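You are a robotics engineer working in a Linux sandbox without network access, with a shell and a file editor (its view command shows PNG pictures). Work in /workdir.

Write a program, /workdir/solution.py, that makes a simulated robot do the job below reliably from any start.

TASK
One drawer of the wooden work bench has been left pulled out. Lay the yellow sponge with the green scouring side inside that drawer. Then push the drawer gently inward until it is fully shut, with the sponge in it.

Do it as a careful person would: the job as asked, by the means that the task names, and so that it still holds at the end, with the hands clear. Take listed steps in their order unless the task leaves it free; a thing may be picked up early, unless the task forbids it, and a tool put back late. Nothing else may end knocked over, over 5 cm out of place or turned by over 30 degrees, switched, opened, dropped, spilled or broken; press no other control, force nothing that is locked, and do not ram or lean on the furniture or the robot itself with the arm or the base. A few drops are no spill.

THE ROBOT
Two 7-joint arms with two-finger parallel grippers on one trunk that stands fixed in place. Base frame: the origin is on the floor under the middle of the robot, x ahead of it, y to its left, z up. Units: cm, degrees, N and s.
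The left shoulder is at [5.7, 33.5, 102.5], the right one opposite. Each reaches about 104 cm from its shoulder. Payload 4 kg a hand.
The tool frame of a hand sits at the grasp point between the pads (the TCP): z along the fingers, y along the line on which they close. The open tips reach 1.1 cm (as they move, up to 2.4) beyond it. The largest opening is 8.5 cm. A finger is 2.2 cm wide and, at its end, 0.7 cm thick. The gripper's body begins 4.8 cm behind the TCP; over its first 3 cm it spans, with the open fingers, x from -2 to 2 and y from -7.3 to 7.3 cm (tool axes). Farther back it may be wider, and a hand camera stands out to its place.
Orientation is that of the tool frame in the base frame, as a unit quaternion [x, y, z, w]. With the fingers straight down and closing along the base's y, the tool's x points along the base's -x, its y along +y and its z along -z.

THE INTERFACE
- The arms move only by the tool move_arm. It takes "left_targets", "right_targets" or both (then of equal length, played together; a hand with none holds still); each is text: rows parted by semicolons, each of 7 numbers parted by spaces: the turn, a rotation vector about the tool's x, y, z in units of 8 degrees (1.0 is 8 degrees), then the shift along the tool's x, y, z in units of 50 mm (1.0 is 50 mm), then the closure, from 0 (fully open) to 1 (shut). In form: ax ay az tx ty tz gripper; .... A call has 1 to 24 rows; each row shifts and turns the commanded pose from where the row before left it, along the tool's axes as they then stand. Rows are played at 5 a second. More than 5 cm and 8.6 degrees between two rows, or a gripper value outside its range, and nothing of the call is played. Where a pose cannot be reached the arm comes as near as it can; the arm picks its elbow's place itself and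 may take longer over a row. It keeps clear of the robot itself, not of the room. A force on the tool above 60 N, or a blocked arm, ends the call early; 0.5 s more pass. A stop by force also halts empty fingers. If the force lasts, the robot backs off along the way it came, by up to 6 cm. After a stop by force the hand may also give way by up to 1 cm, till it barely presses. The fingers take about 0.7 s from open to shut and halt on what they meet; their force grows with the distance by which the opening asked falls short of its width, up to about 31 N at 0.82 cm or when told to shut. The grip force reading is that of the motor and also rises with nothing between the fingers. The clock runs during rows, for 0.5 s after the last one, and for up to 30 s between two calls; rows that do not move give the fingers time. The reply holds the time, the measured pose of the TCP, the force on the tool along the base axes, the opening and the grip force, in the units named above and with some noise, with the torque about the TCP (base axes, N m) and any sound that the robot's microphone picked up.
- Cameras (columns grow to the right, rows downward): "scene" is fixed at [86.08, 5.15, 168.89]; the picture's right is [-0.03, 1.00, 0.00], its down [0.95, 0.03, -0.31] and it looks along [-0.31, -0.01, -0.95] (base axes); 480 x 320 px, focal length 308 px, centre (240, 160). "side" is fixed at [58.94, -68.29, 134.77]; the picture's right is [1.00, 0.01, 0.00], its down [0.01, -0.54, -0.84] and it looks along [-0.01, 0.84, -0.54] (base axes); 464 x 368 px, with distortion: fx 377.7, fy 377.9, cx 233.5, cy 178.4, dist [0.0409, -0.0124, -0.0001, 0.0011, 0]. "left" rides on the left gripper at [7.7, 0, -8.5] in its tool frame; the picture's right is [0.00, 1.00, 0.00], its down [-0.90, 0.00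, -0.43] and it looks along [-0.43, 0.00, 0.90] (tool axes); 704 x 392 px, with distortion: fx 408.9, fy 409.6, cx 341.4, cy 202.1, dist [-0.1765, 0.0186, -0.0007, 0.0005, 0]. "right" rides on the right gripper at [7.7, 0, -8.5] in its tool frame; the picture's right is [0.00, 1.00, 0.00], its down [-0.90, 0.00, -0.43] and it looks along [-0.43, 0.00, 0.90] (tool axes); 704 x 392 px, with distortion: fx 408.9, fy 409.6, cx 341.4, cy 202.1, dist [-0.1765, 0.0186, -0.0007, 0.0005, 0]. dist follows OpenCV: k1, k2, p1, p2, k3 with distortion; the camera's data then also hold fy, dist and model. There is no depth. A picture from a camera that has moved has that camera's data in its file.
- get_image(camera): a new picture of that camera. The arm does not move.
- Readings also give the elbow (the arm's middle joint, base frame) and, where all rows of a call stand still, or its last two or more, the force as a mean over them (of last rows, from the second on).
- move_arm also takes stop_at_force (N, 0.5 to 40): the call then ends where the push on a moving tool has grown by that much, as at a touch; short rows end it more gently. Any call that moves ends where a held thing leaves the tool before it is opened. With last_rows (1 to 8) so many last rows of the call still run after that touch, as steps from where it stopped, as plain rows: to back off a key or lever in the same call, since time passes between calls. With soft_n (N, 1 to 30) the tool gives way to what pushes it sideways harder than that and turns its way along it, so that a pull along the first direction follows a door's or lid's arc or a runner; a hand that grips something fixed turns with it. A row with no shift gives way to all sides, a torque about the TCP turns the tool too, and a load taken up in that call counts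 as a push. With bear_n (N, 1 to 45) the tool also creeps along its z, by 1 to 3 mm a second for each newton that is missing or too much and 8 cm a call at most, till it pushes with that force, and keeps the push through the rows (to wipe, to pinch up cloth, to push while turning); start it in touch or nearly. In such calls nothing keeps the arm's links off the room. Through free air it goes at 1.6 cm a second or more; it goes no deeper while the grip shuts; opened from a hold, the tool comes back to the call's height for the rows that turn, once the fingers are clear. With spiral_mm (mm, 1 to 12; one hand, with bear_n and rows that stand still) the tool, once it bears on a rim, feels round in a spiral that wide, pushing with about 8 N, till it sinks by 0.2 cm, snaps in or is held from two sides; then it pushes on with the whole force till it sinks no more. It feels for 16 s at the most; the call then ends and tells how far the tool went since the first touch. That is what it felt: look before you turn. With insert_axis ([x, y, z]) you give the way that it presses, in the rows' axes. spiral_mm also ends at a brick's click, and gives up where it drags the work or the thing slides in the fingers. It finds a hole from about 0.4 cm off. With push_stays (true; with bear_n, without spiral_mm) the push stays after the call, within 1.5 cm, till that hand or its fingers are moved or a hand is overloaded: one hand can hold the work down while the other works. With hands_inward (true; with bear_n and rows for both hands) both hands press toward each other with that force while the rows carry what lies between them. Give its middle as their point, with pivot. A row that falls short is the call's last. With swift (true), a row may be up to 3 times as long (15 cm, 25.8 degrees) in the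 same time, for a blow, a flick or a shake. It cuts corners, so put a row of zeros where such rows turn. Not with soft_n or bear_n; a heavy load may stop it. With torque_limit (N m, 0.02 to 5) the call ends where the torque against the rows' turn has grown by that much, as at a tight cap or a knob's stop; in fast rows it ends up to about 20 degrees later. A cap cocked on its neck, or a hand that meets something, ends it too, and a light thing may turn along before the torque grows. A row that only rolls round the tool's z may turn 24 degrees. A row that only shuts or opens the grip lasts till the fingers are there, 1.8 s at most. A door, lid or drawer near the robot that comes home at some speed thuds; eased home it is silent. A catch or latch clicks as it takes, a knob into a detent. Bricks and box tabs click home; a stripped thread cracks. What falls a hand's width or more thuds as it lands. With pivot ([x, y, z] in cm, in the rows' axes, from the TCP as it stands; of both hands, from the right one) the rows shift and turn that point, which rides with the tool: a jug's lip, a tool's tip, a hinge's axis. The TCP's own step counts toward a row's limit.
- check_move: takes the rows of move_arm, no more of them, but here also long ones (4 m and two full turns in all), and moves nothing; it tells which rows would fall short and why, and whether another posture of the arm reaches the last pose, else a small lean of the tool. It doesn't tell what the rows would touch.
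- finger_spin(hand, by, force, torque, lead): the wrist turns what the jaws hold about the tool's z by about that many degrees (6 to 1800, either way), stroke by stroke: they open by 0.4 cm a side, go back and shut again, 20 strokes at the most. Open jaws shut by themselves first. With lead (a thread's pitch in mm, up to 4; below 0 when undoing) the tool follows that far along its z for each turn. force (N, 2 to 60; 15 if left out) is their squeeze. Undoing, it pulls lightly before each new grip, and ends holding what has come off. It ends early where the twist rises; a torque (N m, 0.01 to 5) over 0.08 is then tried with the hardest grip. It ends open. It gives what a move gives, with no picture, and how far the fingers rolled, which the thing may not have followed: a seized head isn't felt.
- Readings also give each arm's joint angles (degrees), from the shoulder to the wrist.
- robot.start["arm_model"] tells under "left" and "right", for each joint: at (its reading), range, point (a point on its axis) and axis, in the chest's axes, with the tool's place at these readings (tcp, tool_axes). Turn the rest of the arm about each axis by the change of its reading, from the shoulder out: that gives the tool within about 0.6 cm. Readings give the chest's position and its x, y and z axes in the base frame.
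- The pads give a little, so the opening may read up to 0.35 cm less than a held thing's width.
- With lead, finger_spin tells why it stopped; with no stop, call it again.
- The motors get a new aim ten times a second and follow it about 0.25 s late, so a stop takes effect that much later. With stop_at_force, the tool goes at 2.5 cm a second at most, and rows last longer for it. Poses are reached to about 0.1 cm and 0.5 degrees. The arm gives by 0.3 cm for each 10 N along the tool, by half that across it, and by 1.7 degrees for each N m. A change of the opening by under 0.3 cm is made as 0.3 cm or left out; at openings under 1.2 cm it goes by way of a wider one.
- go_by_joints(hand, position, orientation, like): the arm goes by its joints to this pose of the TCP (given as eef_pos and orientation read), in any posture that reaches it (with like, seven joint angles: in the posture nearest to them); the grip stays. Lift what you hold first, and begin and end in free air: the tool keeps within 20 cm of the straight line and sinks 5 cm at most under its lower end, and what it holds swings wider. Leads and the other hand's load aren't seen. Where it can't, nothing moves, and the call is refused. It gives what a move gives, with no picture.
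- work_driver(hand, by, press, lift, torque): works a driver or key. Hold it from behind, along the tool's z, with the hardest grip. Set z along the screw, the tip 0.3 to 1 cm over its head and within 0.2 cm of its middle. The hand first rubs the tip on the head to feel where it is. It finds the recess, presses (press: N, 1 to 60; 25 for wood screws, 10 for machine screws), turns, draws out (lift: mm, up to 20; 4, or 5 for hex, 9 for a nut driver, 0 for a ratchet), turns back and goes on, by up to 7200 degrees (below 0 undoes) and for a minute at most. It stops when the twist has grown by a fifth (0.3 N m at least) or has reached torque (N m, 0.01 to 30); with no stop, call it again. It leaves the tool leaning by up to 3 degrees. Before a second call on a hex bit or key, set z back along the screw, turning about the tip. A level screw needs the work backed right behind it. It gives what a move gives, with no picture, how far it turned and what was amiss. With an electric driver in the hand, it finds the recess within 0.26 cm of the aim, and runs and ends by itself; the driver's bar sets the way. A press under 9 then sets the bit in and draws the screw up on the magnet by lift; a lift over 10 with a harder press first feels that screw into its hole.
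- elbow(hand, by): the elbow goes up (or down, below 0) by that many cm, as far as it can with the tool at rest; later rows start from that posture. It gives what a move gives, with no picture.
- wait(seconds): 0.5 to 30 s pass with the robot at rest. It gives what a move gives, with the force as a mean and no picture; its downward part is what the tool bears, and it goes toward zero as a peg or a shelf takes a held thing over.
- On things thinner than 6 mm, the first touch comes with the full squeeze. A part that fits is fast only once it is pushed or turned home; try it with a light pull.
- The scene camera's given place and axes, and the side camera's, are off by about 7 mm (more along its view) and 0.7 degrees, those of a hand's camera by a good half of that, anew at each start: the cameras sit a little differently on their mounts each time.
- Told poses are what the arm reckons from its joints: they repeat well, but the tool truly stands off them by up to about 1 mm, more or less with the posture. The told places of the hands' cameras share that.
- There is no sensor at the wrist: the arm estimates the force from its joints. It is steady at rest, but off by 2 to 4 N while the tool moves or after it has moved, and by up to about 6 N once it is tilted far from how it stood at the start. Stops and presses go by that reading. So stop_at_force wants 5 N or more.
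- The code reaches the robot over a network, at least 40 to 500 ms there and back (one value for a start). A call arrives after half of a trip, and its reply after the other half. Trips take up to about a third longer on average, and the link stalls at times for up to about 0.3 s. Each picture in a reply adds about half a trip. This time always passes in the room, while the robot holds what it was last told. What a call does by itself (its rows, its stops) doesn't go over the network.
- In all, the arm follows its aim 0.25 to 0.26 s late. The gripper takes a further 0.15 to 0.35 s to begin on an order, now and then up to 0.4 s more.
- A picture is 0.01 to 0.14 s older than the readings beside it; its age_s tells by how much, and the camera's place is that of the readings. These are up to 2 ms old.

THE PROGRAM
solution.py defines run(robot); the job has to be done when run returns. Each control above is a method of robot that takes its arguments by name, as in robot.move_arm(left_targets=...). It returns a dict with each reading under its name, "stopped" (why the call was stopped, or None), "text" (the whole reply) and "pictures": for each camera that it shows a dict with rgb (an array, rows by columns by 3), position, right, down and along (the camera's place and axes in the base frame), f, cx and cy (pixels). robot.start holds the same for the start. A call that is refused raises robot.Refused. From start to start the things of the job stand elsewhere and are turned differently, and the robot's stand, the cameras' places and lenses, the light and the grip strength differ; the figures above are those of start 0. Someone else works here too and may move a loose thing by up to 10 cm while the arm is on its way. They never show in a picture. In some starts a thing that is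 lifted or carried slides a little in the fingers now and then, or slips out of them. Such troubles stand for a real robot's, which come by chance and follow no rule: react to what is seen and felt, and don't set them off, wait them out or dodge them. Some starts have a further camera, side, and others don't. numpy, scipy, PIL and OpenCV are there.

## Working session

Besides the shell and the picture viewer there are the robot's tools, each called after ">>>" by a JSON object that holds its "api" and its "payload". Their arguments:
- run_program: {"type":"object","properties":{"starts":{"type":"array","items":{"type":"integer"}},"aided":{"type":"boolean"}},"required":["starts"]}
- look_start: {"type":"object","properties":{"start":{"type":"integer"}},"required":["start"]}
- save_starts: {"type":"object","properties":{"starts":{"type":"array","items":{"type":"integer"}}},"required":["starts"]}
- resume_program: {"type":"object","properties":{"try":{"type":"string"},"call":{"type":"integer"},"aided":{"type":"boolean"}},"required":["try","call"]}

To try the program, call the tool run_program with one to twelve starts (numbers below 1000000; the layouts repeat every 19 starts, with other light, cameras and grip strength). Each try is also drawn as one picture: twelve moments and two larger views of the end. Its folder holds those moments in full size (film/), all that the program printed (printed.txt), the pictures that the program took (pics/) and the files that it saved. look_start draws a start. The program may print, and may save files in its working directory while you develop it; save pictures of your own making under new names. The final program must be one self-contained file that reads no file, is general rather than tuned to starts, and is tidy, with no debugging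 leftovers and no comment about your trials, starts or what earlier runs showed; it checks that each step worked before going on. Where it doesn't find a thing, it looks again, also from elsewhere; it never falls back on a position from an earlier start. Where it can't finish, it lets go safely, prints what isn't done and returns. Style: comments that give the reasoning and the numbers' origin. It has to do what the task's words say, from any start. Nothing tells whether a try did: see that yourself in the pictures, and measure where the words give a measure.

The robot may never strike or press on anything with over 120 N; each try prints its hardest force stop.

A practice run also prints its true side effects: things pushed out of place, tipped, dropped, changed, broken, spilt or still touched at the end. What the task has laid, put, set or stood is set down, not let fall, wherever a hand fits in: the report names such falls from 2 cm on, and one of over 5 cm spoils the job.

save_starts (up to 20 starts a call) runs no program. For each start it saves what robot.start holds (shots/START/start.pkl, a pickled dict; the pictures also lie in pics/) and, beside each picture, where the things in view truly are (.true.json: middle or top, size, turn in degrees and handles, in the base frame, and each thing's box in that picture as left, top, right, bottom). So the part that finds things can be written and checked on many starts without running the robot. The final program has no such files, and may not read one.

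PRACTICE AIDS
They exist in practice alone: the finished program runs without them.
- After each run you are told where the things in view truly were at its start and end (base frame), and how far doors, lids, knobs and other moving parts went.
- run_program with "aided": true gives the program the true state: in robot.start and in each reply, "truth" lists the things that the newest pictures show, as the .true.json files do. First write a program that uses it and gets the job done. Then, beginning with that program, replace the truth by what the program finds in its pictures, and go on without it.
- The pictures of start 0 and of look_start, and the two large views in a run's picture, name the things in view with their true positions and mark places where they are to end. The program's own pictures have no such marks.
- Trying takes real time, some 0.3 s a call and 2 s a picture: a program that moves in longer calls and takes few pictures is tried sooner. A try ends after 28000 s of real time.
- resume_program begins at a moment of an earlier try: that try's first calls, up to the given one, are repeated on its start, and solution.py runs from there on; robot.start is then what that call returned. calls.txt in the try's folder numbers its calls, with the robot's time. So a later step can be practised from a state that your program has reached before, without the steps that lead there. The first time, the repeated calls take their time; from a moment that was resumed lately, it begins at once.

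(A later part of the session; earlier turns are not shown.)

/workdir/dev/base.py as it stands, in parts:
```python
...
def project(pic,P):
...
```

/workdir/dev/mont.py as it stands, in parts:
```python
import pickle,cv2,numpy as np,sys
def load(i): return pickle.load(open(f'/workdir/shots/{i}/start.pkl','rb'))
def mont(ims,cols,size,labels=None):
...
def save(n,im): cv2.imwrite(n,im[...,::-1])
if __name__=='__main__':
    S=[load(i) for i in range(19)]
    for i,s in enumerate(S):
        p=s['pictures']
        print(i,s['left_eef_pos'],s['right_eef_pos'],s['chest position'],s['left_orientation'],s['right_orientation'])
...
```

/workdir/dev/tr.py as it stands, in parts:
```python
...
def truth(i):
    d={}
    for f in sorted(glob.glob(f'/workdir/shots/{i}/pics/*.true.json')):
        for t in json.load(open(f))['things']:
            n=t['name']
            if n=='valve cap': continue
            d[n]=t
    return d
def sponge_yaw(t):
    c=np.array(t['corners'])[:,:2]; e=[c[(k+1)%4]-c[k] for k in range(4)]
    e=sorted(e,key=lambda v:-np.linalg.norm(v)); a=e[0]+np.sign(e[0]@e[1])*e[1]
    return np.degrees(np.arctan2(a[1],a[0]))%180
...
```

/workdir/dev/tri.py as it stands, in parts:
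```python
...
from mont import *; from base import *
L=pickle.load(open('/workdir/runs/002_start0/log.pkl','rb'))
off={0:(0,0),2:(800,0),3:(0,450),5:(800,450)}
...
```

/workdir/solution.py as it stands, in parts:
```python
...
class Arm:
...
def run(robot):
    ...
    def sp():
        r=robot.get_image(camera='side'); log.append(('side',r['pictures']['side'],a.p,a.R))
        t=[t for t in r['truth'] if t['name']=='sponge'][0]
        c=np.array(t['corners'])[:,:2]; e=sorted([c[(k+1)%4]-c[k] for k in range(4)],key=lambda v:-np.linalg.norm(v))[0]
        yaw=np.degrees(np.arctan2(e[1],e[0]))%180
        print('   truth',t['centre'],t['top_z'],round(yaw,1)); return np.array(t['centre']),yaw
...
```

View /workdir/dev/a.png

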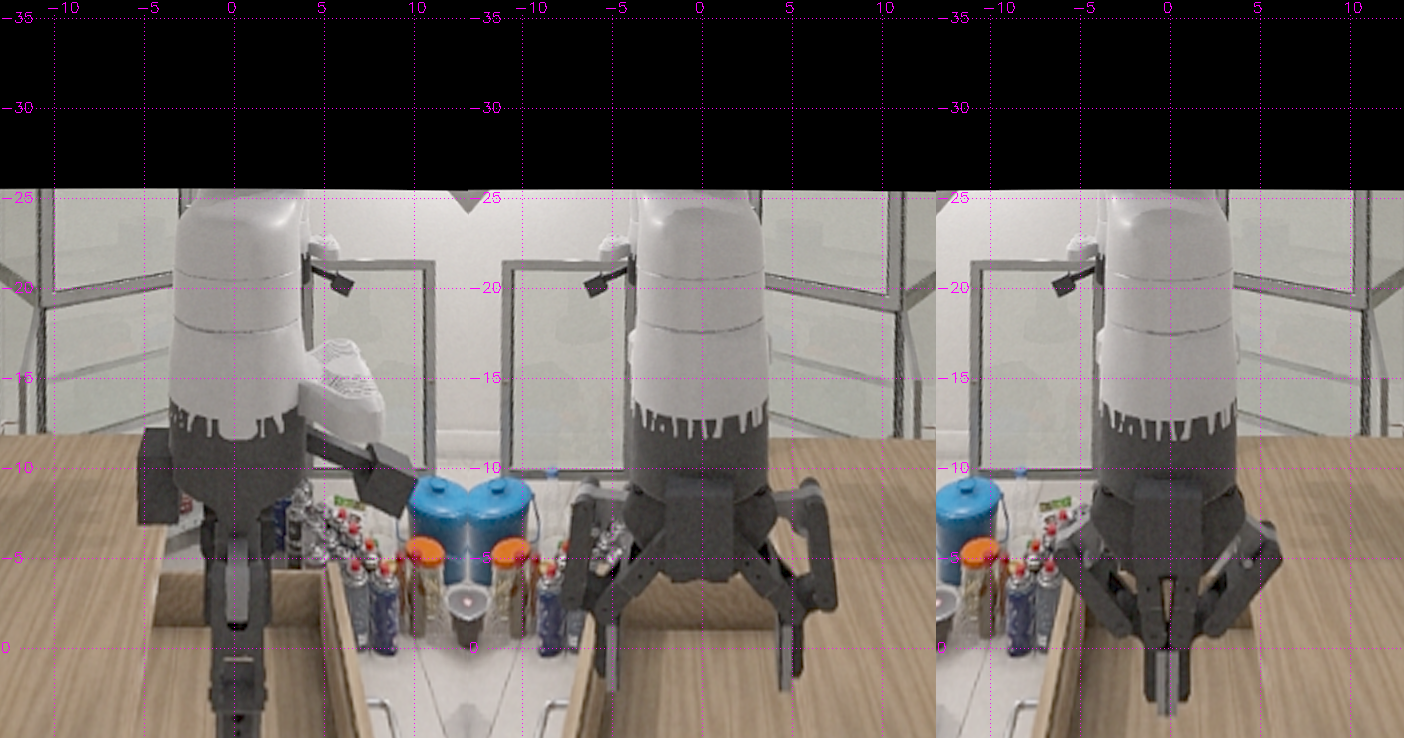

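>>> {"api": "save_starts", "payload": {"starts": [19,20,21,22,23,24,25,26,27,28,29,30,31,32,33,34,35,36,37,45]}}

```text
shots/19: start.pkl, pics/000_scene.true.json, pics/000_right.true.json, pics/000_left.true.json, pics/000_side.true.json
shots/20: start.pkl, pics/000_scene.true.json, pics/000_right.true.json, pics/000_left.true.json, pics/000_side.true.json
shots/21: start.pkl, pics/000_scene.true.json, pics/000_right.true.json, pics/000_left.true.json, pics/000_side.true.json
shots/22: start.pkl, pics/000_scene.true.json, pics/000_right.true.json, pics/000_left.true.json, pics/000_side.true.json
shots/23: start.pkl, pics/000_scene.true.json, pics/000_right.true.json, pics/000_left.true.json, pics/000_side.true.json
shots/24: start.pkl, pics/000_scene.true.json, pics/000_right.true.json, pics/000_left.true.json, pics/000_side.true.json
shots/25: start.pkl, pics/000_scene.true.json, pics/000_right.true.json, pics/000_left.true.json, pics/000_side.true.json
shots/26: start.pkl, pics/000_scene.true.json, pics/000_right.true.json, pics/000_left.true.json, pics/000_side.true.json
shots/27: start.pkl, pics/000_scene.true.json, pics/000_right.true.json, pics/000_left.true.json, pics/000_side.true.json
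shots/28: start.pkl, pics/000_scene.true.json, pics/000_right.true.json, pics/000_left.true.json, pics/000_side.true.json
shots/29: start.pkl, pics/000_scene.true.json, pics/000_right.true.json, pics/000_left.true.json, pics/000_side.true.json
shots/30: start.pkl, pics/000_scene.true.json, pics/000_right.true.json, pics/000_left.true.json, pics/000_side.true.json
shots/31: start.pkl, pics/000_scene.true.json, pics/000_right.true.json, pics/000_left.true.json, pics/000_side.true.json
shots/32: start.pkl, pics/000_scene.true.json, pics/000_right.true.json, pics/000_left.true.json, pics/000_side.true.json
shots/33: start.pkl, pics/000_scene.true.json, pics/000_right.true.json, pics/000_left.true.json, pics/000_side.true.json
shots/34: start.pkl, pics/000_scene.true.json, pics/000_right.true.json, pics/000_left.true.json, pics/000_side.true.json
shots/35: start.pkl, pics/000_scene.true.json, pics/000_right.true.json, pics/000_left.true.json, pics/000_side.true.json
shots/36: start.pkl, pics/000_scene.true.json, pics/000_right.true.json, pics/000_left.true.json, pics/000_side.true.json
shots/37: start.pkl, pics/000_scene.true.json, pics/000_right.true.json, pics/000_left.true.json, pics/000_side.true.json
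shots/45: start.pkl, pics/000_scene.true.json, pics/000_right.true.json, pics/000_left.true.json, pics/000_side.true.json
```

>>> {"api": "save_starts", "payload": {"starts": [38,39,40,41,42,43,44,46,47,48,49,50,51,52,53,54,55,56,64,83]}}

```text
shots/38: start.pkl, pics/000_scene.true.json, pics/000_right.true.json, pics/000_left.true.json, pics/000_side.true.json
shots/39: start.pkl, pics/000_scene.true.json, pics/000_right.true.json, pics/000_left.true.json, pics/000_side.true.json
shots/40: start.pkl, pics/000_scene.true.json, pics/000_right.true.json, pics/000_left.true.json, pics/000_side.true.json
shots/41: start.pkl, pics/000_scene.true.json, pics/000_right.true.json, pics/000_left.true.json, pics/000_side.true.json
shots/42: start.pkl, pics/000_scene.true.json, pics/000_right.true.json, pics/000_left.true.json, pics/000_side.true.json
shots/43: start.pkl, pics/000_scene.true.json, pics/000_right.true.json, pics/000_left.true.json, pics/000_side.true.json
shots/44: start.pkl, pics/000_scene.true.json, pics/000_right.true.json, pics/000_left.true.json, pics/000_side.true.json
shots/46: start.pkl, pics/000_scene.true.json, pics/000_right.true.json, pics/000_left.true.json, pics/000_side.true.json
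shots/47: start.pkl, pics/000_scene.true.json, pics/000_right.true.json, pics/000_left.true.json, pics/000_side.true.json
shots/48: start.pkl, pics/000_scene.true.json, pics/000_right.true.json, pics/000_left.true.json, pics/000_side.true.json
shots/49: start.pkl, pics/000_scene.true.json, pics/000_right.true.json, pics/000_left.true.json, pics/000_side.true.json
shots/50: start.pkl, pics/000_scene.true.json, pics/000_right.true.json, pics/000_left.true.json, pics/000_side.true.json
shots/51: start.pkl, pics/000_scene.true.json, pics/000_right.true.json, pics/000_left.true.json, pics/000_side.true.json
shots/52: start.pkl, pics/000_scene.true.json, pics/000_right.true.json, pics/000_left.true.json, pics/000_side.true.json
shots/53: start.pkl, pics/000_scene.true.json, pics/000_right.true.json, pics/000_left.true.json, pics/000_side.true.json
shots/54: start.pkl, pics/000_scene.true.json, pics/000_right.true.json, pics/000_left.true.json, pics/000_side.true.json
shots/55: start.pkl, pics/000_scene.true.json, pics/000_right.true.json, pics/000_left.true.json, pics/000_side.true.json
shots/56: start.pkl, pics/000_scene.true.json, pics/000_right.true.json, pics/000_left.true.json, pics/000_side.true.json
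shots/64: start.pkl, pics/000_scene.true.json, pics/000_right.true.json, pics/000_left.true.json, pics/000_side.true.json
shots/83: start.pkl, pics/000_scene.true.json, pics/000_right.true.json, pics/000_left.true.json, pics/000_side.true.json
```

```bash
cd /workdir; cat > dev/col.py <<'E'
import sys,os; sys.path.insert(0,'/workdir/dev')
from mont import *; from base import *; from tr import *
from PIL import Image
ids=sorted(int(d) for d in os.listdir('/workdir/shots'))
def frame(i):
    d=truth(i); ins=[v for k,v in d.items() if k.startswith('inside')][0]
    return np.array([*ins['top'][:2],0]),Rot.from_euler('z',ins['yaw'],degrees=True).as_matrix(),d
if __name__=='__main__':
  W=800; img=np.full((W,2*W,3),255,'u1')
  def dot(c,col,r=2):
    c=np.asarray(c,float)+4
    x=np.log(c[0]/c[1]); y=np.log(c[1]/c[2])
    cv2.circle(img,(int(W/2+x*350),int(W*.8-y*400)),r,col,-1)
  for i in ids:
    o,B,d=frame(i); s=load(i); sp=d['sponge']
    print(i,sp['centre'],o[:2],list(s['pictures'])) if (i>18 and (np.abs(np.array(sp['centre'])-truth(i%19)['sponge']['centre']).max()>.05 or len(s['pictures'])!=4)) else 0
    for c,p in s['pictures'].items():
        def samp(P):
            uv,ok=project(p,P); uv=np.round(uv[ok]).astype(int); return p['rgb'][uv[:,1],uv[:,0]]
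        U,V=np.meshgrid(np.arange(8,25,1.),np.arange(-50,40,1.)); w=samp(o+np.stack([U,V,U*0+78],-1).reshape(-1,3)@B.T)
        w=w[(w[:,0]>1.15*w[:,2].astype(float))]
        if len(w)>200: dot(np.median(w,0),(160,80,0) if c in('scene','side') else (255,0,0))
        U,V=np.meshgrid(np.arange(-30,10,2.),np.arange(-50,40,2.)); w=samp(o+np.stack([U,V,U*0],-1).reshape(-1,3)@B.T)
        w=w[(w.min(1)>70)&(w[:,0]<1.5*w[:,2].astype(float))]
        if len(w)>100: dot(np.median(w,0),(120,120,120))
        cc=np.array(sp['centre']); uv,ok=project(p,cc)
        if ok and c in('scene','side'):
            x,y=uv.astype(int); q=p['rgb'][max(0,y-25):y+25,max(0,x-25):x+25].reshape(-1,3).astype(float)+4
            a=np.log(q[:,0]/q[:,1]); b=np.log(q[:,1]/q[:,2])
            g=q[a<-.25]; 
            if len(g)>50: dot(np.median(g,0)-4,(0,150,0))
            yy=q[(b>np.median(b)+.3)&(a>-.15)]
            if len(yy)>30: dot(np.median(yy,0)-4,(220,200,0),3)
  for x in np.arange(-1,1.01,.2): cv2.putText(img,f'{x:.1f}',(int(W/2+x*350)-10,W-5),0,.4,(0,0,0)); img[::5,int(W/2+x*350)]=0
  for y in np.arange(-.2,1.5,.2): cv2.putText(img,f'{y:.1f}',(0,int(W*.8-y*400)),0,.4,(0,0,0)); img[int(W*.8-y*400),:W:5]=0
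  # pixel spread in hand pictures
  import pickle
  L=pickle.load(open('/workdir/runs/003_start0/log.pkl','rb'))+pickle.load(open('/workdir/runs/002_start0/log.pkl','rb'))
  for l in L:
    if l[0]!='right': continue
    q=cv2.GaussianBlur(l[1]['rgb'],(0,0),1)[::6,::6].reshape(-1,3); c=q+4.
    x=np.log(c[:,0]/c[:,1]); y=np.log(c[:,1]/c[:,2]); img[np.clip(W*.8-y*400,0,W-1).astype(int),np.clip(W*1.5+x*350,W,2*W-1).astype(int)]=q
  for x in np.arange(-1,1.01,.2): img[::5,int(W*1.5+x*350)]=0
  for y in np.arange(-.2,1.5,.2): img[int(W*.8-y*400),W::5]=0
  save('/workdir/dev/a.png',img)
E
python3 dev/col.py
```

```text
26 [65.4, -54.3, 79.6] [ 48.8 -26.1] ['scene', 'right', 'left', 'side']
45 [65.4, -54.3, 79.6] [ 48.8 -26.1] ['scene', 'right', 'left', 'side']
83 [65.4, -54.3, 79.6] [ 48.8 -26.1] ['scene', 'right', 'left', 'side']
```

View /workdir/dev/a.png

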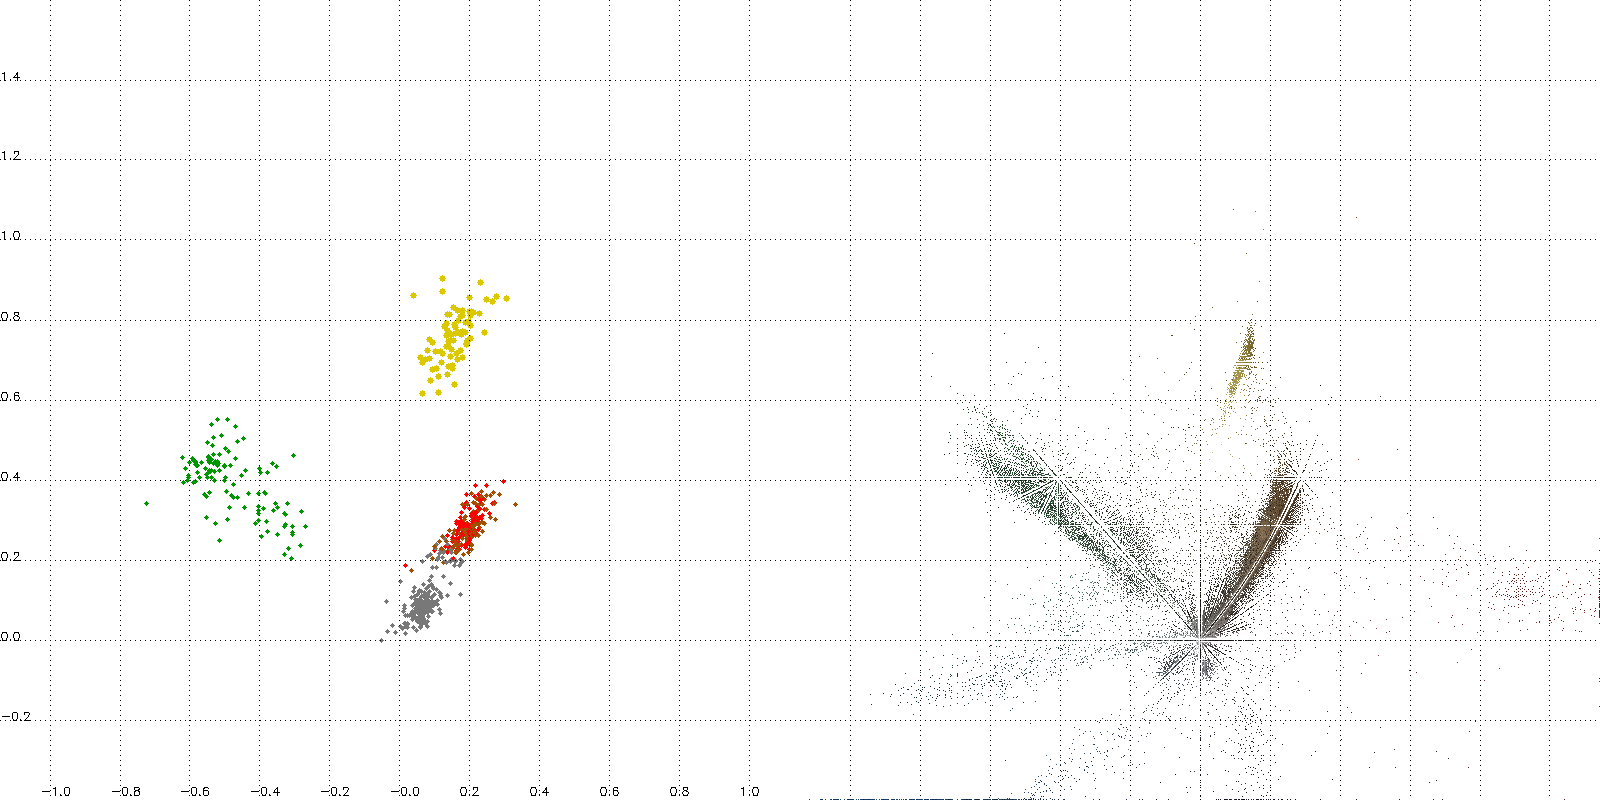

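```bash
cd /workdir; mkdir -p src; cat > src/1_head.py <<'E'
"""Lay the sponge in the work bench's open drawer, then push the drawer shut.

The bench and its drawer are found by fitting their outline to the border between
wood and everything else, the sponge by fitting a green and yellow block. Whatever
is not seen to be bare wood counts as an obstacle. A sponge that lies too far out,
or too close to other things, is first slid into the open with the fingertips.
It is then carried low over the bench and set down on the drawer's floor, and the
drawer is eased home by its handle until the hand feels the stop.

Units are cm, degrees and N. The bench frame has its origin on the floor under the
top's front edge, in line with the drawer's middle: u runs into the bench, v along
the edge to the left.
"""
import itertools

import cv2
import numpy as np
from scipy import ndimage, optimize
from scipy.spatial.transform import Rotation

UP = np.array([0.0, 0.0, 1.0])

# The furniture's sizes, triangulated with a hand camera; the heights of the top and
# of the drawer's floor were taken by touch. Where it stands is found at every run.
TOP_Z, TOP_UNDERSIDE_Z = 78.0, 74.0
DRAWER_FLOOR_Z, DRAWER_RIM_Z = 65.7, 72.2
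PANEL_Z = (64.5, 73.5)      # lower and upper edge of the drawer's front panel
PANEL_HALF, BOX_HALF, INSIDE_HALF = 21.5, 21.0, 19.7
FRONT_WALL = 3.0            # the panel and the box's front wall together
SHUT_FRONT = 2.0            # a shut drawer's face lies this far behind the top's edge
HANDLE_Z, HANDLE_OUT, HANDLE_HALF, HANDLE_RADIUS = 69.0, 3.2, 6.0, 0.55
TALLEST = 21.0              # the gas cans with their caps; unseen places count as this tall

SPONGE_SIZE = np.array([9.0, 6.0, 3.2])
SCOURER = 0.7               # thickness of the green layer


class Unfinished(Exception):
    """A step cannot be completed; the text tells why."""


def turn_z(degrees):
    return Rotation.from_euler("z", degrees, degrees=True).as_matrix()


def direction(degrees):
    return np.array([np.cos(np.radians(degrees)), np.sin(np.radians(degrees)), 0.0])


def azimuth(vector):
    return np.degrees(np.arctan2(vector[1], vector[0]))


def unit(vectors):
    return vectors / np.linalg.norm(vectors, axis=-1, keepdims=True)


def grid(us, vs, z):
    """Points (u, v, z), indexed by u and then v."""
    u, v = np.meshgrid(us, vs, indexing="ij")
    return np.stack([u, v, np.full(u.shape, float(z))], -1)


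def disc(radius):
    steps = np.arange(-int(radius), int(radius) + 1)
    return (np.hypot(*np.meshgrid(steps, steps)) <= radius).astype(np.uint8)


def ramp(values, low, high):
    """A soft threshold: 0 up to low, 1 from high on."""
    return np.clip((values - low) / (high - low), 0.0, 1.0)


def refine(score, start, steps):
    """The arguments near start that maximise score; steps sets the scale of the search."""
    start, steps = np.asarray(start, float), np.asarray(steps, float)
    simplex = np.vstack([np.zeros(len(start)), np.eye(len(start))])
    best = optimize.minimize(
        lambda x: -score(start + x * steps), simplex[0], method="Nelder-Mead",
        options={"initial_simplex": simplex, "xatol": 0.03, "fatol": 1e-3, "maxfev": 250})
    return start + best.x * steps, -best.fun


E
cat > src/2_see.py <<'E'
# ----------------------------------------------------------------------------- pictures

class View:
    """One picture with its camera's geometry and its colours as log ratios.

    The ratios log(R/G) and log(G/B) stay the same in shade, and a colour cast only
    shifts them. Typical values: floor and arms (0.05, 0.07), wood (0.20, 0.29),
    yellow foam (0.15, 0.75), green scourer (-0.50, 0.42).
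    """

    WOOD = np.array([0.20, 0.29], np.float32)

    def __init__(self, camera, picture):
        self.camera = camera
        self.on_hand = camera in ("left", "right")
        self.origin = np.asarray(picture["position"], float)
        self.axes = np.array([picture["right"], picture["down"], picture["along"]], float)
        self.focal = np.array([picture["f"], picture.get("fy", picture["f"])])
        self.centre = np.array([picture["cx"], picture["cy"]])
        self.distortion = picture.get("dist", np.zeros(5))
        # The offset keeps the grain of nearly black pixels from passing for colour.
        rgb = cv2.GaussianBlur(np.asarray(picture["rgb"], np.float32), (0, 0), 1.0) + 4.0
        self.size = np.array(rgb.shape[1::-1])
        self.brightness = rgb[..., 1]
        self.ratios = np.log(rgb[..., :2] / rgb[..., 1:])
        self.warmth = self.ratios.sum(-1)
        self.green = self.yellow = self.wood = None

    def project(self, points):
        """Pixels of points in the base frame, and whether each is in the picture."""
        local = (np.asarray(points) - self.origin) @ self.axes.T
        depth = np.maximum(local[..., 2], 0.5)
        x, y = local[..., 0] / depth, local[..., 1] / depth
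        r2 = np.minimum(x * x + y * y, 2.2)     # the lens polynomial folds back beyond
        k1, k2, p1, p2, k3 = self.distortion
        gain = 1 + r2 * (k1 + r2 * (k2 + r2 * k3))
        bent = np.stack([x * gain + 2 * p1 * x * y + p2 * (r2 + 2 * x * x),
                         y * gain + 2 * p2 * x * y + p1 * (r2 + 2 * y * y)], -1)
        pixels = bent * self.focal + self.centre
        inside = ((pixels >= 0) & (pixels <= self.size - 1)).all(-1)
        return pixels, inside & (r2 < 2.2) & (local[..., 2] > 0.5)

    def sample(self, image, points):
        """The image's values where the points show (0 outside), and which of them show."""
        pixels, inside = self.project(points)
        values = ndimage.map_coordinates(
            image, [pixels[..., 1], pixels[..., 0]], order=1, output=np.float32)
        return values * inside, inside

    def pixels_per_cm(self, point):
        return self.focal[0] / np.linalg.norm(point - self.origin)

    def woodiness(self):
        """+1 for wood and -1 for grey, split by Otsu's rule; needs no knowledge of the bench."""
        levels = np.uint8(255 * ramp(self.warmth, 0.0, 0.7))
        split = cv2.threshold(levels, 0, 255, cv2.THRESH_OTSU)[0] * 0.7 / 255
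        split = np.clip(split, 0.17, 0.47)      # a picture may hold only one of the two
        return 2 * ramp(self.warmth, split - 0.1, split + 0.1) - 1

    def wood_colour(self, bench):
        """The bench's ratios in this picture, or None if too little of it shows."""
        points = bench.to_base(np.concatenate([
            grid(np.arange(1, 35), np.arange(-45, 45), TOP_Z).reshape(-1, 3),
            grid(np.arange(-15, -2), np.arange(-17, 18), DRAWER_FLOOR_Z).reshape(-1, 3)]))
        pixels, inside = self.project(points)
        columns, rows = np.round(pixels[inside]).astype(int).T
        ratios = self.ratios[rows, columns]
        ratios = ratios[np.abs(ratios[:, 1] - 1.45 * ratios[:, 0]) < 0.22]
        if len(ratios) < 300:
            return None
        # An arm in front of the bench is greyer than the wood, so the warm end is taken.
        warmth = ratios.sum(1)
        return np.median(ratios[warmth > np.percentile(warmth, 85) - 0.15], axis=0)

    def classify(self, wood_colour):
        """Sorts the pixels into green, yellow and wood, with the camera's cast removed."""
        a, b = np.moveaxis(self.ratios - wood_colour + self.WOOD, -1, 0)
        # Grey and wood lie on the line b = 1.45 a; both of the sponge's colours well above it.
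        above = b - 1.45 * a
        sponge = ramp(above, 0.20, 0.34) * ramp(b, 0.06, 0.16)
        self.green = np.float32(sponge * ramp(a, 0.02, -0.10))
        self.yellow = np.float32(sponge - self.green)
        # Sheen pales the wood toward grey; dark cans that mirror it fail on brightness.
        wood = (np.abs(above) < 0.16) & (a + b > 0.26) & (a + b < 0.95)
        if wood.any():
            wood &= self.brightness > 0.42 * np.median(self.brightness[wood])
        self.wood = wood.astype(np.uint8)


# -------------------------------------------------------------------------------- bench

class Bench:
    """Where the bench stands; front is the u of the drawer's face, below 0 when it is out."""

    def __init__(self, x, y, yaw, front):
        self.origin, self.yaw, self.front = np.array([x, y, 0.0]), yaw, front
        self.axes = turn_z(yaw)
        self.inward = self.axes[:, 0]

    def numbers(self):
        return np.array([self.origin[0], self.origin[1], self.yaw, self.front])

    def to_base(self, points):
        return np.asarray(points, float) @ self.axes.T + self.origin

    def to_local(self, points):
        return (np.asarray(points, float) - self.origin) @ self.axes

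    def outline(self, view):
        """Points on the wooden outline as that camera sees it, with outward directions.

        Of a face turned to the camera the lower edge borders on the background,
        of one turned away the upper edge.
        """
        u, v, _ = self.to_local(view.origin)
        edges = [((self.front, -PANEL_HALF), (self.front, PANEL_HALF), (-1, 0),
                  PANEL_Z[0] if u < self.front else PANEL_Z[1])]
        for side in (-1, 1):
            edges.append(((self.front + FRONT_WALL, side * BOX_HALF), (-3, side * BOX_HALF),
                          (0, side), PANEL_Z[0] if side * v > BOX_HALF else DRAWER_RIM_Z))
            edges.append(((0, side * (BOX_HALF + 3)), (0, side * 42), (-1, 0),
                          TOP_UNDERSIDE_Z if u < 0 else TOP_Z))
        points = [np.linspace((*start, z), (*end, z), 30) for start, end, _, z in edges]
        outward = [np.tile((*out, 0.0), (30, 1)) for _, _, out, _ in edges]
        return self.to_base(np.concatenate(points)), np.concatenate(outward) @ self.axes.T


def guess_benches(views):
    """Rough poses, best first: a wooden rectangle that juts from a wooden edge over grey floor."""
    xs, ys = np.arange(-40.0, 161.0), np.arange(-140.0, 141.0)
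    plan = np.zeros((len(xs), len(ys)), np.float32)
    for view in views:
        plan += view.sample(view.woodiness(), grid(xs, ys, DRAWER_RIM_Z))[0]
    plan = np.clip(plan, -1, 1)
    half = 46
    cells = grid(np.arange(-half, half + 1), np.arange(-half, half + 1), 0)
    found = []
    for yaw, front in itertools.product(np.arange(-105, 106, 3), (-11, -17, -23, -29)):
        u, v, _ = np.moveaxis(cells @ turn_z(yaw), -1, 0)
        v = np.abs(v)
        # Close to the bench its lower shelf shows beside the drawer, so that part is left out.
        parts = [(1.0, (u > front) & (u < 0) & (v < BOX_HALF)),
                 (0.7, (u > 1) & (u < 12) & (v < 42)),
                 (-1.0, (u > front - 10) & (u < front - 1) & (v < 28)),
                 (-0.7, (u > front - 1) & (u < front / 2) & (v > BOX_HALF + 1) & (v < 31))]
        template = sum(weight * part / part.sum() for weight, part in parts)
        match = cv2.matchTemplate(plan, np.float32(template), cv2.TM_CCORR)
        _, score, _, (column, row) = cv2.minMaxLoc(match)
        found.append((score, Bench(xs[row + half], ys[column + half], yaw, front)))
    found.sort(key=lambda entry: -entry[0])
    return [bench for _, bench in found[:8]]


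def fit_bench(bench, views):
    """Moves the outline onto the step from wood to grey. Returns the bench and the share that fits."""
    images = [view.woodiness() for view in views]
    # A hand camera is nearer and better placed than the fixed ones, so it counts for more.
    weights = [1.0 if view.on_hand else 0.3 for view in views]

    def contrast(numbers, reach):
        total = seen = 0.0
        offsets = np.array([-1.0, -0.4, 0.4, 1.0])[:, None, None] * reach
        for view, image, weight in zip(views, images, weights):
            points, outward = Bench(*numbers).outline(view)
            values, inside = view.sample(image, points + offsets * outward)
            inside = inside.all(0)
            total += weight * ((values[:2].sum(0) - values[2:].sum(0)) / 4)[inside].sum()
            seen += weight * inside.sum()
        return total, seen

    numbers = bench.numbers()
    for reach in (4.0, 2.0, 0.8):
        numbers, _ = refine(lambda n: contrast(n, reach)[0], numbers, [reach / 2] * 4)
    total, seen = contrast(numbers, 1.5)
    return Bench(*numbers), total / max(seen, 1.0)


# ------------------------------------------------------------------------------- sponge

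class Sponge:
    """A sponge at rest on a level support. Its own x is its length, its z the green side."""

    RESTS = {"green up": np.eye(3),
             "yellow up": Rotation.from_euler("x", 180, degrees=True).as_matrix(),
             "on its edge": Rotation.from_euler("x", 90, degrees=True).as_matrix(),
             "on its end": Rotation.from_euler("y", 90, degrees=True).as_matrix()}

    def __init__(self, x, y, yaw, support, rest):
        self.yaw, self.support, self.rest = yaw, support, rest
        self.extent = np.abs(self.RESTS[rest]) @ SPONGE_SIZE    # along yaw, across it, upward
        self.centre = np.array([x, y, support + self.extent[2] / 2])
        self.axes = turn_z(yaw) @ self.RESTS[rest]
        self.flat = rest in ("green up", "yellow up")

    def moved(self, shift, turn=0.0):
        x, y = self.centre[:2] + shift[:2]
        return Sponge(x, y, self.yaw + turn, self.support, self.rest)


def sponge_layers():
    """Outline points of the foam and of the scourer in the sponge's own axes."""
    a, b, c = SPONGE_SIZE / 2
    cut = 0.35                  # the corners are rounded
    ring = [(sx * x, sy * y) for sx in (-1, 1) for sy in (-1, 1)
            for x, y in ((a, b - cut), (a - cut, b), (0, b), (a, 0))]
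    return np.array([[(x, y, z) for x, y in ring for z in levels]
                     for levels in ((-c, c - SCOURER), (c - SCOURER, c))])


SPONGE_LAYERS = sponge_layers()


def draw_sponge(view, centre, axes, scale=1.0):
    """The sponge as that camera would show it, at a scale: 1 for yellow, 2 for green, 3 around it."""
    pixels = (view.project(centre + SPONGE_LAYERS @ axes.T)[0] + 0.5) * scale - 0.5
    pixels = np.clip(pixels, -3000, 3000)
    whole = pixels.reshape(-1, 2)
    border = whole.mean(0) + 1.3 * (whole - whole.mean(0))
    shapes = [(border, 3), (pixels[0], 1), (pixels[1], 2)]
    if (view.origin - centre) @ axes[:, 2] < SPONGE_SIZE[2] / 2 - SCOURER:
        shapes[1:] = shapes[:0:-1]      # seen from the yellow side, the foam is in front
    labels = np.zeros(np.round(view.size[::-1] * scale).astype(int), np.uint8)
    for points, label in shapes:
        hull = cv2.convexHull(np.round(points * 16).astype(np.int32))
        cv2.fillConvexPoly(labels, hull, label, shift=4)
    return labels


def sponge_matcher(view, near):
    """A function of (centre, axes): the overlap, 0 to 1, of a sponge there with the picture."""
    scale = min(1.0, 12.0 / view.pixels_per_cm(near))       # 12 px a cm are plenty
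    size = tuple(np.round(view.size * scale).astype(int))
    green, yellow = (cv2.resize(image, size, interpolation=cv2.INTER_AREA)
                     for image in (view.green, view.yellow))

    def overlap(centre, axes):
        if view.project(centre + SPONGE_LAYERS @ axes.T)[1].mean() < 0.4:
            return 0.0
        labels = draw_sponge(view, centre, axes, scale)
        x, y, width, height = cv2.boundingRect(labels)
        box = np.s_[y:y + height, x:x + width]
        labels = labels[box].ravel()
        greens, yellows = (np.bincount(labels, image[box].ravel(), 4) for image in (green, yellow))
        area = np.bincount(labels, minlength=4)
        return (yellows[1] + greens[2]) / (area[1] + area[2] + greens[3] + yellows[3] + 1)

    return overlap


def sponge_spots(view, bench):
    """Places on the top and in the drawer that show a sponge-sized patch of its colours."""
    cell = 0.5
    inner, outer = disc(3 / cell), disc(8 / cell)
    spots = []
    for support, us, vs in ((TOP_Z, (0, 55), (-115, 115)),
                            (DRAWER_FLOOR_Z, (bench.front, 12), (-BOX_HALF, BOX_HALF))):
        points = bench.to_base(grid(np.arange(*us, cell), np.arange(*vs, cell), support + 2))
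        plan = view.sample(view.green + view.yellow, points)[0]
        filled = cv2.filter2D(plan, -1, inner / inner.sum(), borderType=cv2.BORDER_CONSTANT)
        around = cv2.filter2D(plan, -1, outer / outer.sum(), borderType=cv2.BORDER_CONSTANT)
        patch = filled - 0.7 * around
        peaks = (patch == ndimage.maximum_filter(patch, int(6 / cell))) & (patch > 0.25)
        for point, strength in zip(points[peaks], patch[peaks]):
            # A line of sight that meets the top cannot end in the drawer.
            share = (view.origin[2] - TOP_Z) / (view.origin[2] - point[2])
            crossing = view.origin + share * (point - view.origin)
            if support == TOP_Z or bench.to_local(crossing)[0] < 0:
                spots.append((strength, point, support))
    spots.sort(key=lambda spot: -spot[0])
    return [spot[1:] for spot in spots[:6]]


def find_sponges(view, bench):
    """What might be the sponge in a picture, as (overlap, Sponge), best first."""
    found = []
    for point, support in sponge_spots(view, bench):
        overlap = sponge_matcher(view, point)
        for rest in Sponge.RESTS:
            def score(numbers):
                sponge = Sponge(*numbers, support, rest)
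                return overlap(sponge.centre, sponge.axes)

            # Slide along the line of sight to the height of this rest's middle.
            height = Sponge(0, 0, 0, support, rest).centre[2]
            sight = point - view.origin
            x, y, _ = point + sight * (height - point[2]) / sight[2]
            start = max(([x, y, yaw] for yaw in range(0, 360, 15)), key=score)
            if score(start) > 0.35:
                numbers, _ = refine(score, start, [1.0, 1.0, 10.0])
                numbers, best = refine(score, numbers, [-0.4, -0.4, -4.0])
                found.append((best, Sponge(*numbers, support, rest)))
    return sorted(found, key=lambda entry: -entry[0])


E
cat > dev/t_see.py <<'E'
import sys,time; sys.path.insert(0,'/workdir/dev')
from col import *
exec(open('/workdir/src/1_head.py').read()+open('/workdir/src/2_see.py').read())
sel=[int(a) for a in sys.argv[1:]] or ids
for i in sel:
    o,B,d=frame(i); s=load(i); t0=time.time()
    V={c:View(c,p) for c,p in s['pictures'].items()}
    g=guess_benches([v for c,v in V.items() if c!='side'])
    b,q=max((fit_bench(x,list(V.values())) for x in g[:3]),key=lambda e:e[1])
    T=np.array([*(o+B@[6,0,0])[:2],np.degrees(np.arctan2(B[1,0],B[0,0])),-23])
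    out=f'{i:3d} g {np.round(g[0].numbers()-T,0)} fit {np.round(b.numbers()-T,1)} {q:.2f} {time.time()-t0:.1f}s'
    for c in('scene','side'):
        v=V[c]; w=v.wood_colour(b); v.classify(v.WOOD if w is None else w); f=find_sponges(v,b)
        sp=d['sponge']; tr=[e for e in f if np.linalg.norm(e[1].centre-sp['centre'])<5]; fa=[e for e in f if np.linalg.norm(e[1].centre-sp['centre'])>=5]
        out+=f' | {c} '+(f'{tr[0][0]:.2f} {tr[0][1].rest[:6]} d{np.linalg.norm(tr[0][1].centre-sp["centre"]):.1f} y{(tr[0][1].yaw-sponge_yaw(sp)+90)%180-90:.0f}' if tr else 'NONE')+(f' F{fa[0][0]:.2f}' if fa else '')
    print(out,f'{time.time()-t0:.1f}s',flush=True)
E
python3 dev/t_see.py
```

```text
  0 g [-1.  0.  0.  0.] fit [-0.1  0.4  0.1  0.2] 0.62 1.4s | scene 0.87 green  d1.2 y2 | side 0.93 green  d1.2 y2 F0.74 1.9s
  1 g [0. 0. 0. 0.] fit [ 0.2  0.5 -0.   0. ] 0.59 1.4s | scene 0.89 green  d1.5 y1 F0.51 | side 0.93 green  d0.5 y1 F0.61 2.2s
  2 g [0. 0. 0. 0.] fit [-0.2 -0.2 -0.6  0.6] 0.62 1.5s | scene 0.91 green  d1.5 y-1 | side 0.94 green  d0.7 y2 2.2s
  3 g [ 0. -1.  0.  0.] fit [ 0.3  0.5 -0.6 -0.3] 0.57 1.4s | scene 0.64 green  d2.0 y55 F0.71 | side 0.89 green  d1.5 y1 F0.73 2.0s
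  4 g [-1.  0.  0.  0.] fit [-0.1  0.5  0.1 -0.2] 0.66 1.4s | scene 0.91 green  d0.7 y-0 | side 0.91 green  d1.2 y-1 F0.61 2.3s
  5 g [0. 0. 0. 0.] fit [-0.1  0.4  0.8 -0.2] 0.70 1.4s | scene 0.85 green  d0.4 y1 | side 0.94 green  d0.5 y2 F0.74 2.0s
  6 g [-1.  0.  0.  0.] fit [-17.6   0.2  -0.1  18.1] 0.66 1.3s | scene 0.88 green  d0.6 y-1 F0.61 | side 0.92 green  d1.2 y1 1.8s
  7 g [-0.  1.  0.  0.] fit [ 0.4  0.9 -0.1 -0. ] 0.62 1.6s | scene 0.88 green  d1.1 y-1 F0.74 | side 0.91 green  d0.3 y-3 F0.70 2.2s
  8 g [-1.  1.  0.  0.] fit [-0.4 -0.  -0.2  0.4] 0.56 1.2s | scene 0.92 green  d1.1 y-2 | side 0.90 green  d0.5 y-2 1.8s
  9 g [-12.  -1.   0.  12.] fit [-16.    0.2   0.5  16.2] 0.68 1.2s | scene 0.92 green  d1.2 y1 | side 0.92 green  d0.4 y-1 1.9s
 10 g [ 0. -1.  0.  0.] fit [-8.3 -0.2  1.1  8.4] 0.54 1.5s | scene 0.86 green  d1.9 y-0 F0.49 | side 0.93 green  d0.3 y-0 2.0s
 11 g [0. 0. 0. 0.] fit [ 1.   0.6 -0.3 -0.4] 0.64 1.6s | scene 0.89 green  d2.8 y-0 | side 0.92 green  d0.6 y-1 2.1s
 12 g [ 0. -1.  0.  0.] fit [-0.4  0.6  0.1  0.9] 0.58 1.2s | scene 0.92 green  d1.2 y0 | side 0.93 green  d0.7 y0 F0.67 1.8s
 13 g [-1. -1.  0.  0.] fit [-12.8   0.   -0.1  12.5] 0.69 1.4s | scene 0.90 green  d1.2 y1 F0.59 | side 0.91 green  d0.7 y-0 1.7s
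 14 g [0. 0. 0. 0.] fit [ 0.6 -1.3 -0.4  0.2] 0.59 1.6s | scene 0.91 green  d1.7 y1 F0.40 | side 0.64 green  d1.9 y-80 F0.77 2.1s
 15 g [-1.  0.  0.  0.] fit [-16.4  -0.9  -1.4  16.1] 0.58 1.4s | scene 0.90 green  d0.6 y-1 | side 0.91 green  d0.9 y-1 F0.60 2.1s
 16 g [-12.   0.   0.  12.] fit [-10.6   0.1   0.5  11.4] 0.57 1.4s | scene 0.92 green  d1.2 y0 F0.62 | side 0.58 green  d2.0 y82 1.8s
 17 g [0. 0. 0. 0.] fit [ 0.3  0.6 -0.1 -0.1] 0.58 1.4s | scene 0.91 green  d0.8 y1 | side 0.92 green  d1.1 y2 F0.66 2.1s
 18 g [0. 0. 0. 0.] fit [ 0.5  1.6  0.3 -0.1] 0.72 1.3s | scene 0.88 green  d0.4 y1 | side 0.94 green  d0.9 y-1 1.7s
 19 g [-1.  1.  0.  0.] fit [ 0.  -0.   0.4  0.3] 0.71 1.6s | scene 0.88 green  d0.9 y-1 | side 0.92 green  d0.3 y2 2.1s
 20 g [ 0. -1.  0.  0.] fit [ 0.1  0.  -0.4 -0. ] 0.60 1.4s | scene 0.88 green  d1.1 y0 | side 0.93 green  d1.2 y1 F0.68 2.1s
 21 g [-13.   0.   0.  12.] fit [-10.5  -0.6   1.2  10.7] 0.51 1.4s | scene 0.89 green  d0.3 y0 F0.59 | side 0.93 green  d0.9 y-1 1.8s
 22 g [ 0. -1.  0.  0.] fit [0.2 0.2 0.5 0.6] 0.67 1.3s | scene 0.90 green  d0.5 y1 | side 0.91 green  d0.6 y1 1.8s
 23 g [0. 1. 0. 0.] fit [ 0.1  0.7 -0.4  0.1] 0.65 1.4s | scene 0.91 green  d1.0 y-0 | side 0.93 green  d1.4 y0 F0.64 2.4s
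 24 g [0. 0. 0. 0.] fit [ 0.5  0.4 -0.7 -0.2] 0.67 1.4s | scene 0.92 green  d0.3 y0 | side 0.93 green  d0.5 y1 F0.66 2.2s
 25 g [0. 0. 0. 0.] fit [ 0.2  0.3 -0.6  0.3] 0.63 1.3s | scene 0.91 green  d0.7 y0 F0.57 | side 0.95 green  d0.9 y-1 F0.67 2.0s
 26 g [-0.  0.  0.  0.] fit [ 0.9  0.2  1.2 -0. ] 0.68 1.3s | scene 0.88 green  d1.1 y-2 F0.68 | side 0.92 green  d1.1 y-1 F0.65 2.0s
 27 g [0. 0. 0. 0.] fit [ 0.1  2.7  0.6 -0.4] 0.43 1.2s | scene 0.90 green  d1.7 y-1 F0.43 | side 0.91 green  d2.6 y-2 F0.70 1.8s
 28 g [-1.  1.  0.  0.] fit [ 0.  -0.3  0.1  0.3] 0.66 1.3s | scene 0.92 green  d0.9 y-0 | side 0.94 green  d0.8 y1 F0.71 1.9s
 29 g [ 1. -1.  0.  0.] fit [-0.   0.8  0.2  0.4] 0.48 1.3s | scene 0.92 green  d0.5 y-0 F0.65 | side 0.67 green  d2.6 y84 F0.70 2.2s
 30 g [-1. -1.  0.  0.] fit [0.2 0.4 0.1 0.2] 0.67 1.3s | scene 0.88 green  d1.6 y0 F0.52 | side 0.91 green  d0.5 y-1 1.9s
 31 g [ 0. -1.  0.  0.] fit [ 0.4 -0.1  0.   0.9] 0.66 1.2s | scene 0.89 green  d1.8 y0 | side 0.94 green  d1.1 y1 1.5s
 32 g [-1. -1.  0.  0.] fit [ 0.3  0.7  0.1 -0. ] 0.70 1.3s | scene 0.92 green  d2.1 y-0 | side 0.65 green  d3.1 y-81 1.9s
 33 g [0. 0. 0. 0.] fit [-8.3  0.1  0.2 11.7] 0.54 1.5s | scene 0.86 green  d1.2 y-1 F0.50 | side 0.93 green  d1.3 y0 F0.63 2.1s
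 34 g [-1.  0.  0.  0.] fit [-0.2  1.   0.2  0.3] 0.62 1.1s | scene 0.91 green  d1.0 y0 | side 0.93 green  d0.4 y1 2.0s
 35 g [0. 0. 0. 0.] fit [ 0.2 -0.1  0.2  0.3] 0.60 1.4s | scene 0.91 green  d0.3 y-1 F0.60 | side 0.95 green  d0.6 y-1 1.7s
 36 g [ 0. -2. -6.  0.] fit [ 0.2  0.7 -0.2  0.5] 0.55 1.4s | scene 0.64 green  d1.4 y54 F0.70 | side 0.94 green  d0.6 y-1 F0.66 2.1s
 37 g [0. 1. 0. 0.] fit [ 0.3  0.5  0.  -0.1] 0.75 1.1s | scene 0.91 green  d1.0 y-0 | side 0.68 green  d2.8 y89 1.7s
 38 g [-1.  1.  0.  0.] fit [ 0.6 -0.6  0.   0.3] 0.49 1.5s | scene 0.89 green  d1.1 y2 F0.37 | side 0.93 green  d0.8 y-0 F0.68 2.2s
 39 g [ 6.  1.  0. -6.] fit [ 0.6 -0.8 -0.1  0.8] 0.50 1.5s | scene 0.91 green  d2.3 y1 F0.69 | side 0.94 green  d1.4 y1 F0.63 2.2s
 40 g [0. 1. 0. 0.] fit [-0.1  1.1 -0.   0.4] 0.65 1.5s | scene 0.60 green  d3.3 y-74 F0.59 | side 0.93 green  d1.0 y-1 1.9s
 41 g [0. 1. 0. 0.] fit [ 0.5  1.6  1.1 -0.4] 0.50 1.4s | scene 0.88 green  d1.6 y-2 | side 0.67 green  d0.6 y47 F0.71 2.2s
 42 g [ 0. -1.  0.  0.] fit [ 0.4  1.   0.1 -0.1] 0.61 1.7s | scene 0.89 green  d1.3 y0 F0.54 | side 0.92 green  d0.9 y1 F0.69 2.3s
 43 g [-1.  0.  0.  0.] fit [ 0.  -0.2  0.4 -0. ] 0.69 1.2s | scene 0.90 green  d1.7 y1 | side 0.93 green  d0.3 y1 F0.61 1.9s
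 44 g [0. 0. 0. 0.] fit [ 0.2  0.5 -0.3  0. ] 0.63 1.4s | scene 0.92 green  d0.4 y-1 F0.45 | side 0.91 green  d1.2 y0 1.9s
 45 g [ 7. -3.  6. -6.] fit [ 0.6  0.9 -0.6  0.2] 0.67 1.2s | scene 0.89 green  d2.3 y0 | side 0.91 green  d0.8 y-2 F0.69 1.7s
 46 g [0. 0. 0. 0.] fit [ 0.3  0.3  0.4 -0.1] 0.60 1.3s | scene 0.91 green  d1.4 y-1 | side 0.93 green  d0.5 y-1 F0.49 1.8s
 47 g [-6. -1. -3.  6.] fit [-15.1   0.2  -1.4  15.5] 0.64 1.5s | scene 0.89 green  d1.1 y-1 F0.53 | side 0.93 green  d0.5 y-0 2.1s
 48 g [0. 0. 0. 0.] fit [ 0.4  0.1 -0.1  0.1] 0.70 1.7s | scene 0.91 green  d1.5 y0 | side 0.95 green  d0.5 y-0 F0.63 2.3s
 49 g [-1. -1.  0.  0.] fit [-0.3 -0.1  0.   0.1] 0.73 1.4s | scene 0.93 green  d1.1 y0 | side 0.90 green  d0.9 y1 F0.63 2.0s
 50 g [-1.  1.  0.  0.] fit [0.1 2.4 0.3 0.3] 0.49 1.4s | scene 0.91 green  d3.1 y1 | side 0.94 green  d0.8 y0 F0.39 1.6s
 51 g [-1.  0.  0.  0.] fit [ 0.2  0.  -0.5 -0. ] 0.63 1.2s | scene 0.90 green  d1.4 y2 | side 0.95 green  d0.4 y0 1.7s
 52 g [0. 0. 0. 0.] fit [0.1 0.9 0.9 0.3] 0.61 1.3s | scene 0.87 green  d1.1 y-1 | side 0.92 green  d0.7 y-1 F0.68 1.9s
 53 g [ 0. -1.  0.  0.] fit [-0.2 -0.1 -0.1  0.2] 0.78 1.2s | scene 0.92 green  d0.5 y0 | side 0.91 green  d0.4 y2 F0.57 1.9s
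 54 g [-1. -1.  0.  0.] fit [ 0.2  0.1 -0.2  0.3] 0.58 1.4s | scene 0.87 green  d0.4 y-1 | side 0.95 green  d0.5 y0 1.9s
 55 g [0. 0. 0. 0.] fit [-0.1 -0.  -0.2  0.1] 0.56 1.5s | scene 0.89 green  d2.1 y1 F0.60 | side 0.91 green  d0.8 y-0 2.0s
 56 g [ 0. -1.  0.  0.] fit [-0.1  0.3  0.1  0. ] 0.70 1.4s | scene 0.90 green  d1.5 y0 | side 0.94 green  d0.7 y-0 1.9s
 64 g [2. 2. 0. 0.] fit [-0.5  0.8 -0.7  0.6] 0.45 1.4s | scene 0.67 green  d2.6 y88 F0.58 | side 0.92 green  d1.3 y-1 F0.70 1.8s
 83 g [-1. -1. -3.  0.] fit [ 0.6  0.  -0.5 -0.2] 0.67 1.6s | scene 0.87 green  d1.1 y1 F0.73 | side 0.91 green  d0.3 y-1 F0.69 2.3s
```

```bash
cd /workdir; python3 - <<'E'
import re
p='src/1_head.py'; s=open(p).read()
s=s.replace('''TALLEST = 21.0 ''','''SHELF_U, SHELF_Z = 2.5, 21.0        # front edge of the wooden shelf under the bench
TALLEST = 21.0 ''')
open(p,'w').write(s)
p='src/2_see.py'; s=open(p).read()
s=s.replace('''    """Where the bench stands; front is the u of the drawer's face, below 0 when it is out."""

    def __init__(self, x, y, yaw, front):
        self.origin, self.yaw, self.front = np.array([x, y, 0.0]), yaw, front
        self.axes = turn_z(yaw)
        self.inward = self.axes[:, 0]

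    def numbers(self):
        return np.array([self.origin[0], self.origin[1], self.yaw, self.front])
''','''    """The bench, given by its drawer's face: that face's middle (x, y) and its u, front."""

    def __init__(self, x, y, yaw, front):
        self.numbers = np.array([x, y, yaw, front], float)
        self.yaw, self.front = yaw, front
        self.axes = turn_z(yaw)
        self.inward = self.axes[:, 0]
        self.origin = np.array([x, y, 0.0]) - front * self.inward
''')
s=s.replace('''                          TOP_UNDERSIDE_Z if u < 0 else TOP_Z))
''','''                          TOP_UNDERSIDE_Z if u < 0 else TOP_Z))
            if u < 0:   # the shelf shows; left out, its edge would be taken for the top's
                edges.append(((SHELF_U, side * 20), (SHELF_U, side * 38), (-1, 0), SHELF_Z))
''')
s=s.replace('''        found.append((score, Bench(xs[row + half], ys[column + half], yaw, front)))
''','''        x, y, _ = np.array([xs[row + half], ys[column + half], 0]) + front * direction(yaw)
        found.append((score, Bench(x, y, yaw, front)))
''')
s=s.replace('''    numbers = bench.numbers()
    for reach in (4.0, 2.0, 0.8):
''','''    numbers = bench.numbers
    for reach in (4.0, 2.0, 0.8):
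        if reach > 1:   # the pull-out has false optima, so all of its range is tried
            numbers = max(([*numbers[:3], front] for front in np.arange(-31.0, -7.0)),
                          key=lambda n: contrast(n, 2.0)[0])
''')
s=s.replace('''            start = max(([x, y, yaw] for yaw in range(0, 360, 15)), key=score)
            if score(start) > 0.35:
                numbers, _ = refine(score, start, [1.0, 1.0, 10.0])
                numbers, best = refine(score, numbers, [-0.4, -0.4, -4.0])
                found.append((best, Sponge(*numbers, support, rest)))
''','''            yaws = range(0, 180 if rest.endswith("up") else 360, 20)
            starts = sorted(([x, y, yaw] for yaw in yaws), key=score, reverse=True)
            if score(starts[0]) < 0.35:
                continue
            # From a rough place the best yaw may be a false one, so its cross is tried as well.
            numbers, _ = max((refine(score, np.add(starts[0], [0, 0, turn]), [1.5, 1.5, 15.0])
                              for turn in (0, 60, -60)), key=lambda result: result[1])
            numbers, best = refine(score, numbers, [-0.4, -0.4, -4.0])
            found.append((best, Sponge(*numbers, support, rest)))
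''')
open(p,'w').write(s)
p='dev/t_see.py'; s=open(p).read()
s=s.replace("(o+B@[6,0,0])","(o+B@[-17,0,0])").replace(".numbers()",".numbers")
s=s.replace("    print(out,","    bad=np.abs(b.numbers-T).max()>1.6 or 'NONE' in out or re.search(r'(scene|side) 0\\.[0-7]',out)\n    if bad or len(sel)<10: print(out,").replace("import sys,time","import sys,time,re")
open(p,'w').write(s)
E
python3 dev/t_see.py
```

```text
 15 g [-1.  0.  0.  0.] fit [ 0.3 -0.6 -3.2 15.5] 0.44 1.5s | scene 0.90 green  d0.6 y-1 | side 0.92 green  d0.9 y-1 F0.63 2.9s
 27 g [0. 0. 0. 0.] fit [-0.3  2.5  0.9 -0.6] 0.37 1.8s | scene 0.90 green  d1.7 y-2 F0.44 | side 0.91 green  d2.5 y-3 F0.70 2.8s
 38 g [-1.  1.  0.  0.] fit [ 0.8 -0.7  0.4 15.1] 0.51 1.9s | scene 0.90 green  d1.1 y2 F0.37 | side 0.93 green  d0.8 y-0 F0.63 3.0s
 40 g [0. 1. 0. 0.] fit [ 0.2  0.3 -0.1  0.2] 0.55 2.0s | scene 0.60 green  d3.2 y-74 F0.59 | side 0.93 green  d0.9 y-1 2.7s
 64 g [2. 2. 0. 0.] fit [ 2.4  2.3  1.3 -0.2] 0.38 1.4s | scene 0.89 green  d2.7 y-1 F0.63 | side 0.92 green  d1.3 y-2 F0.72 2.4s
```

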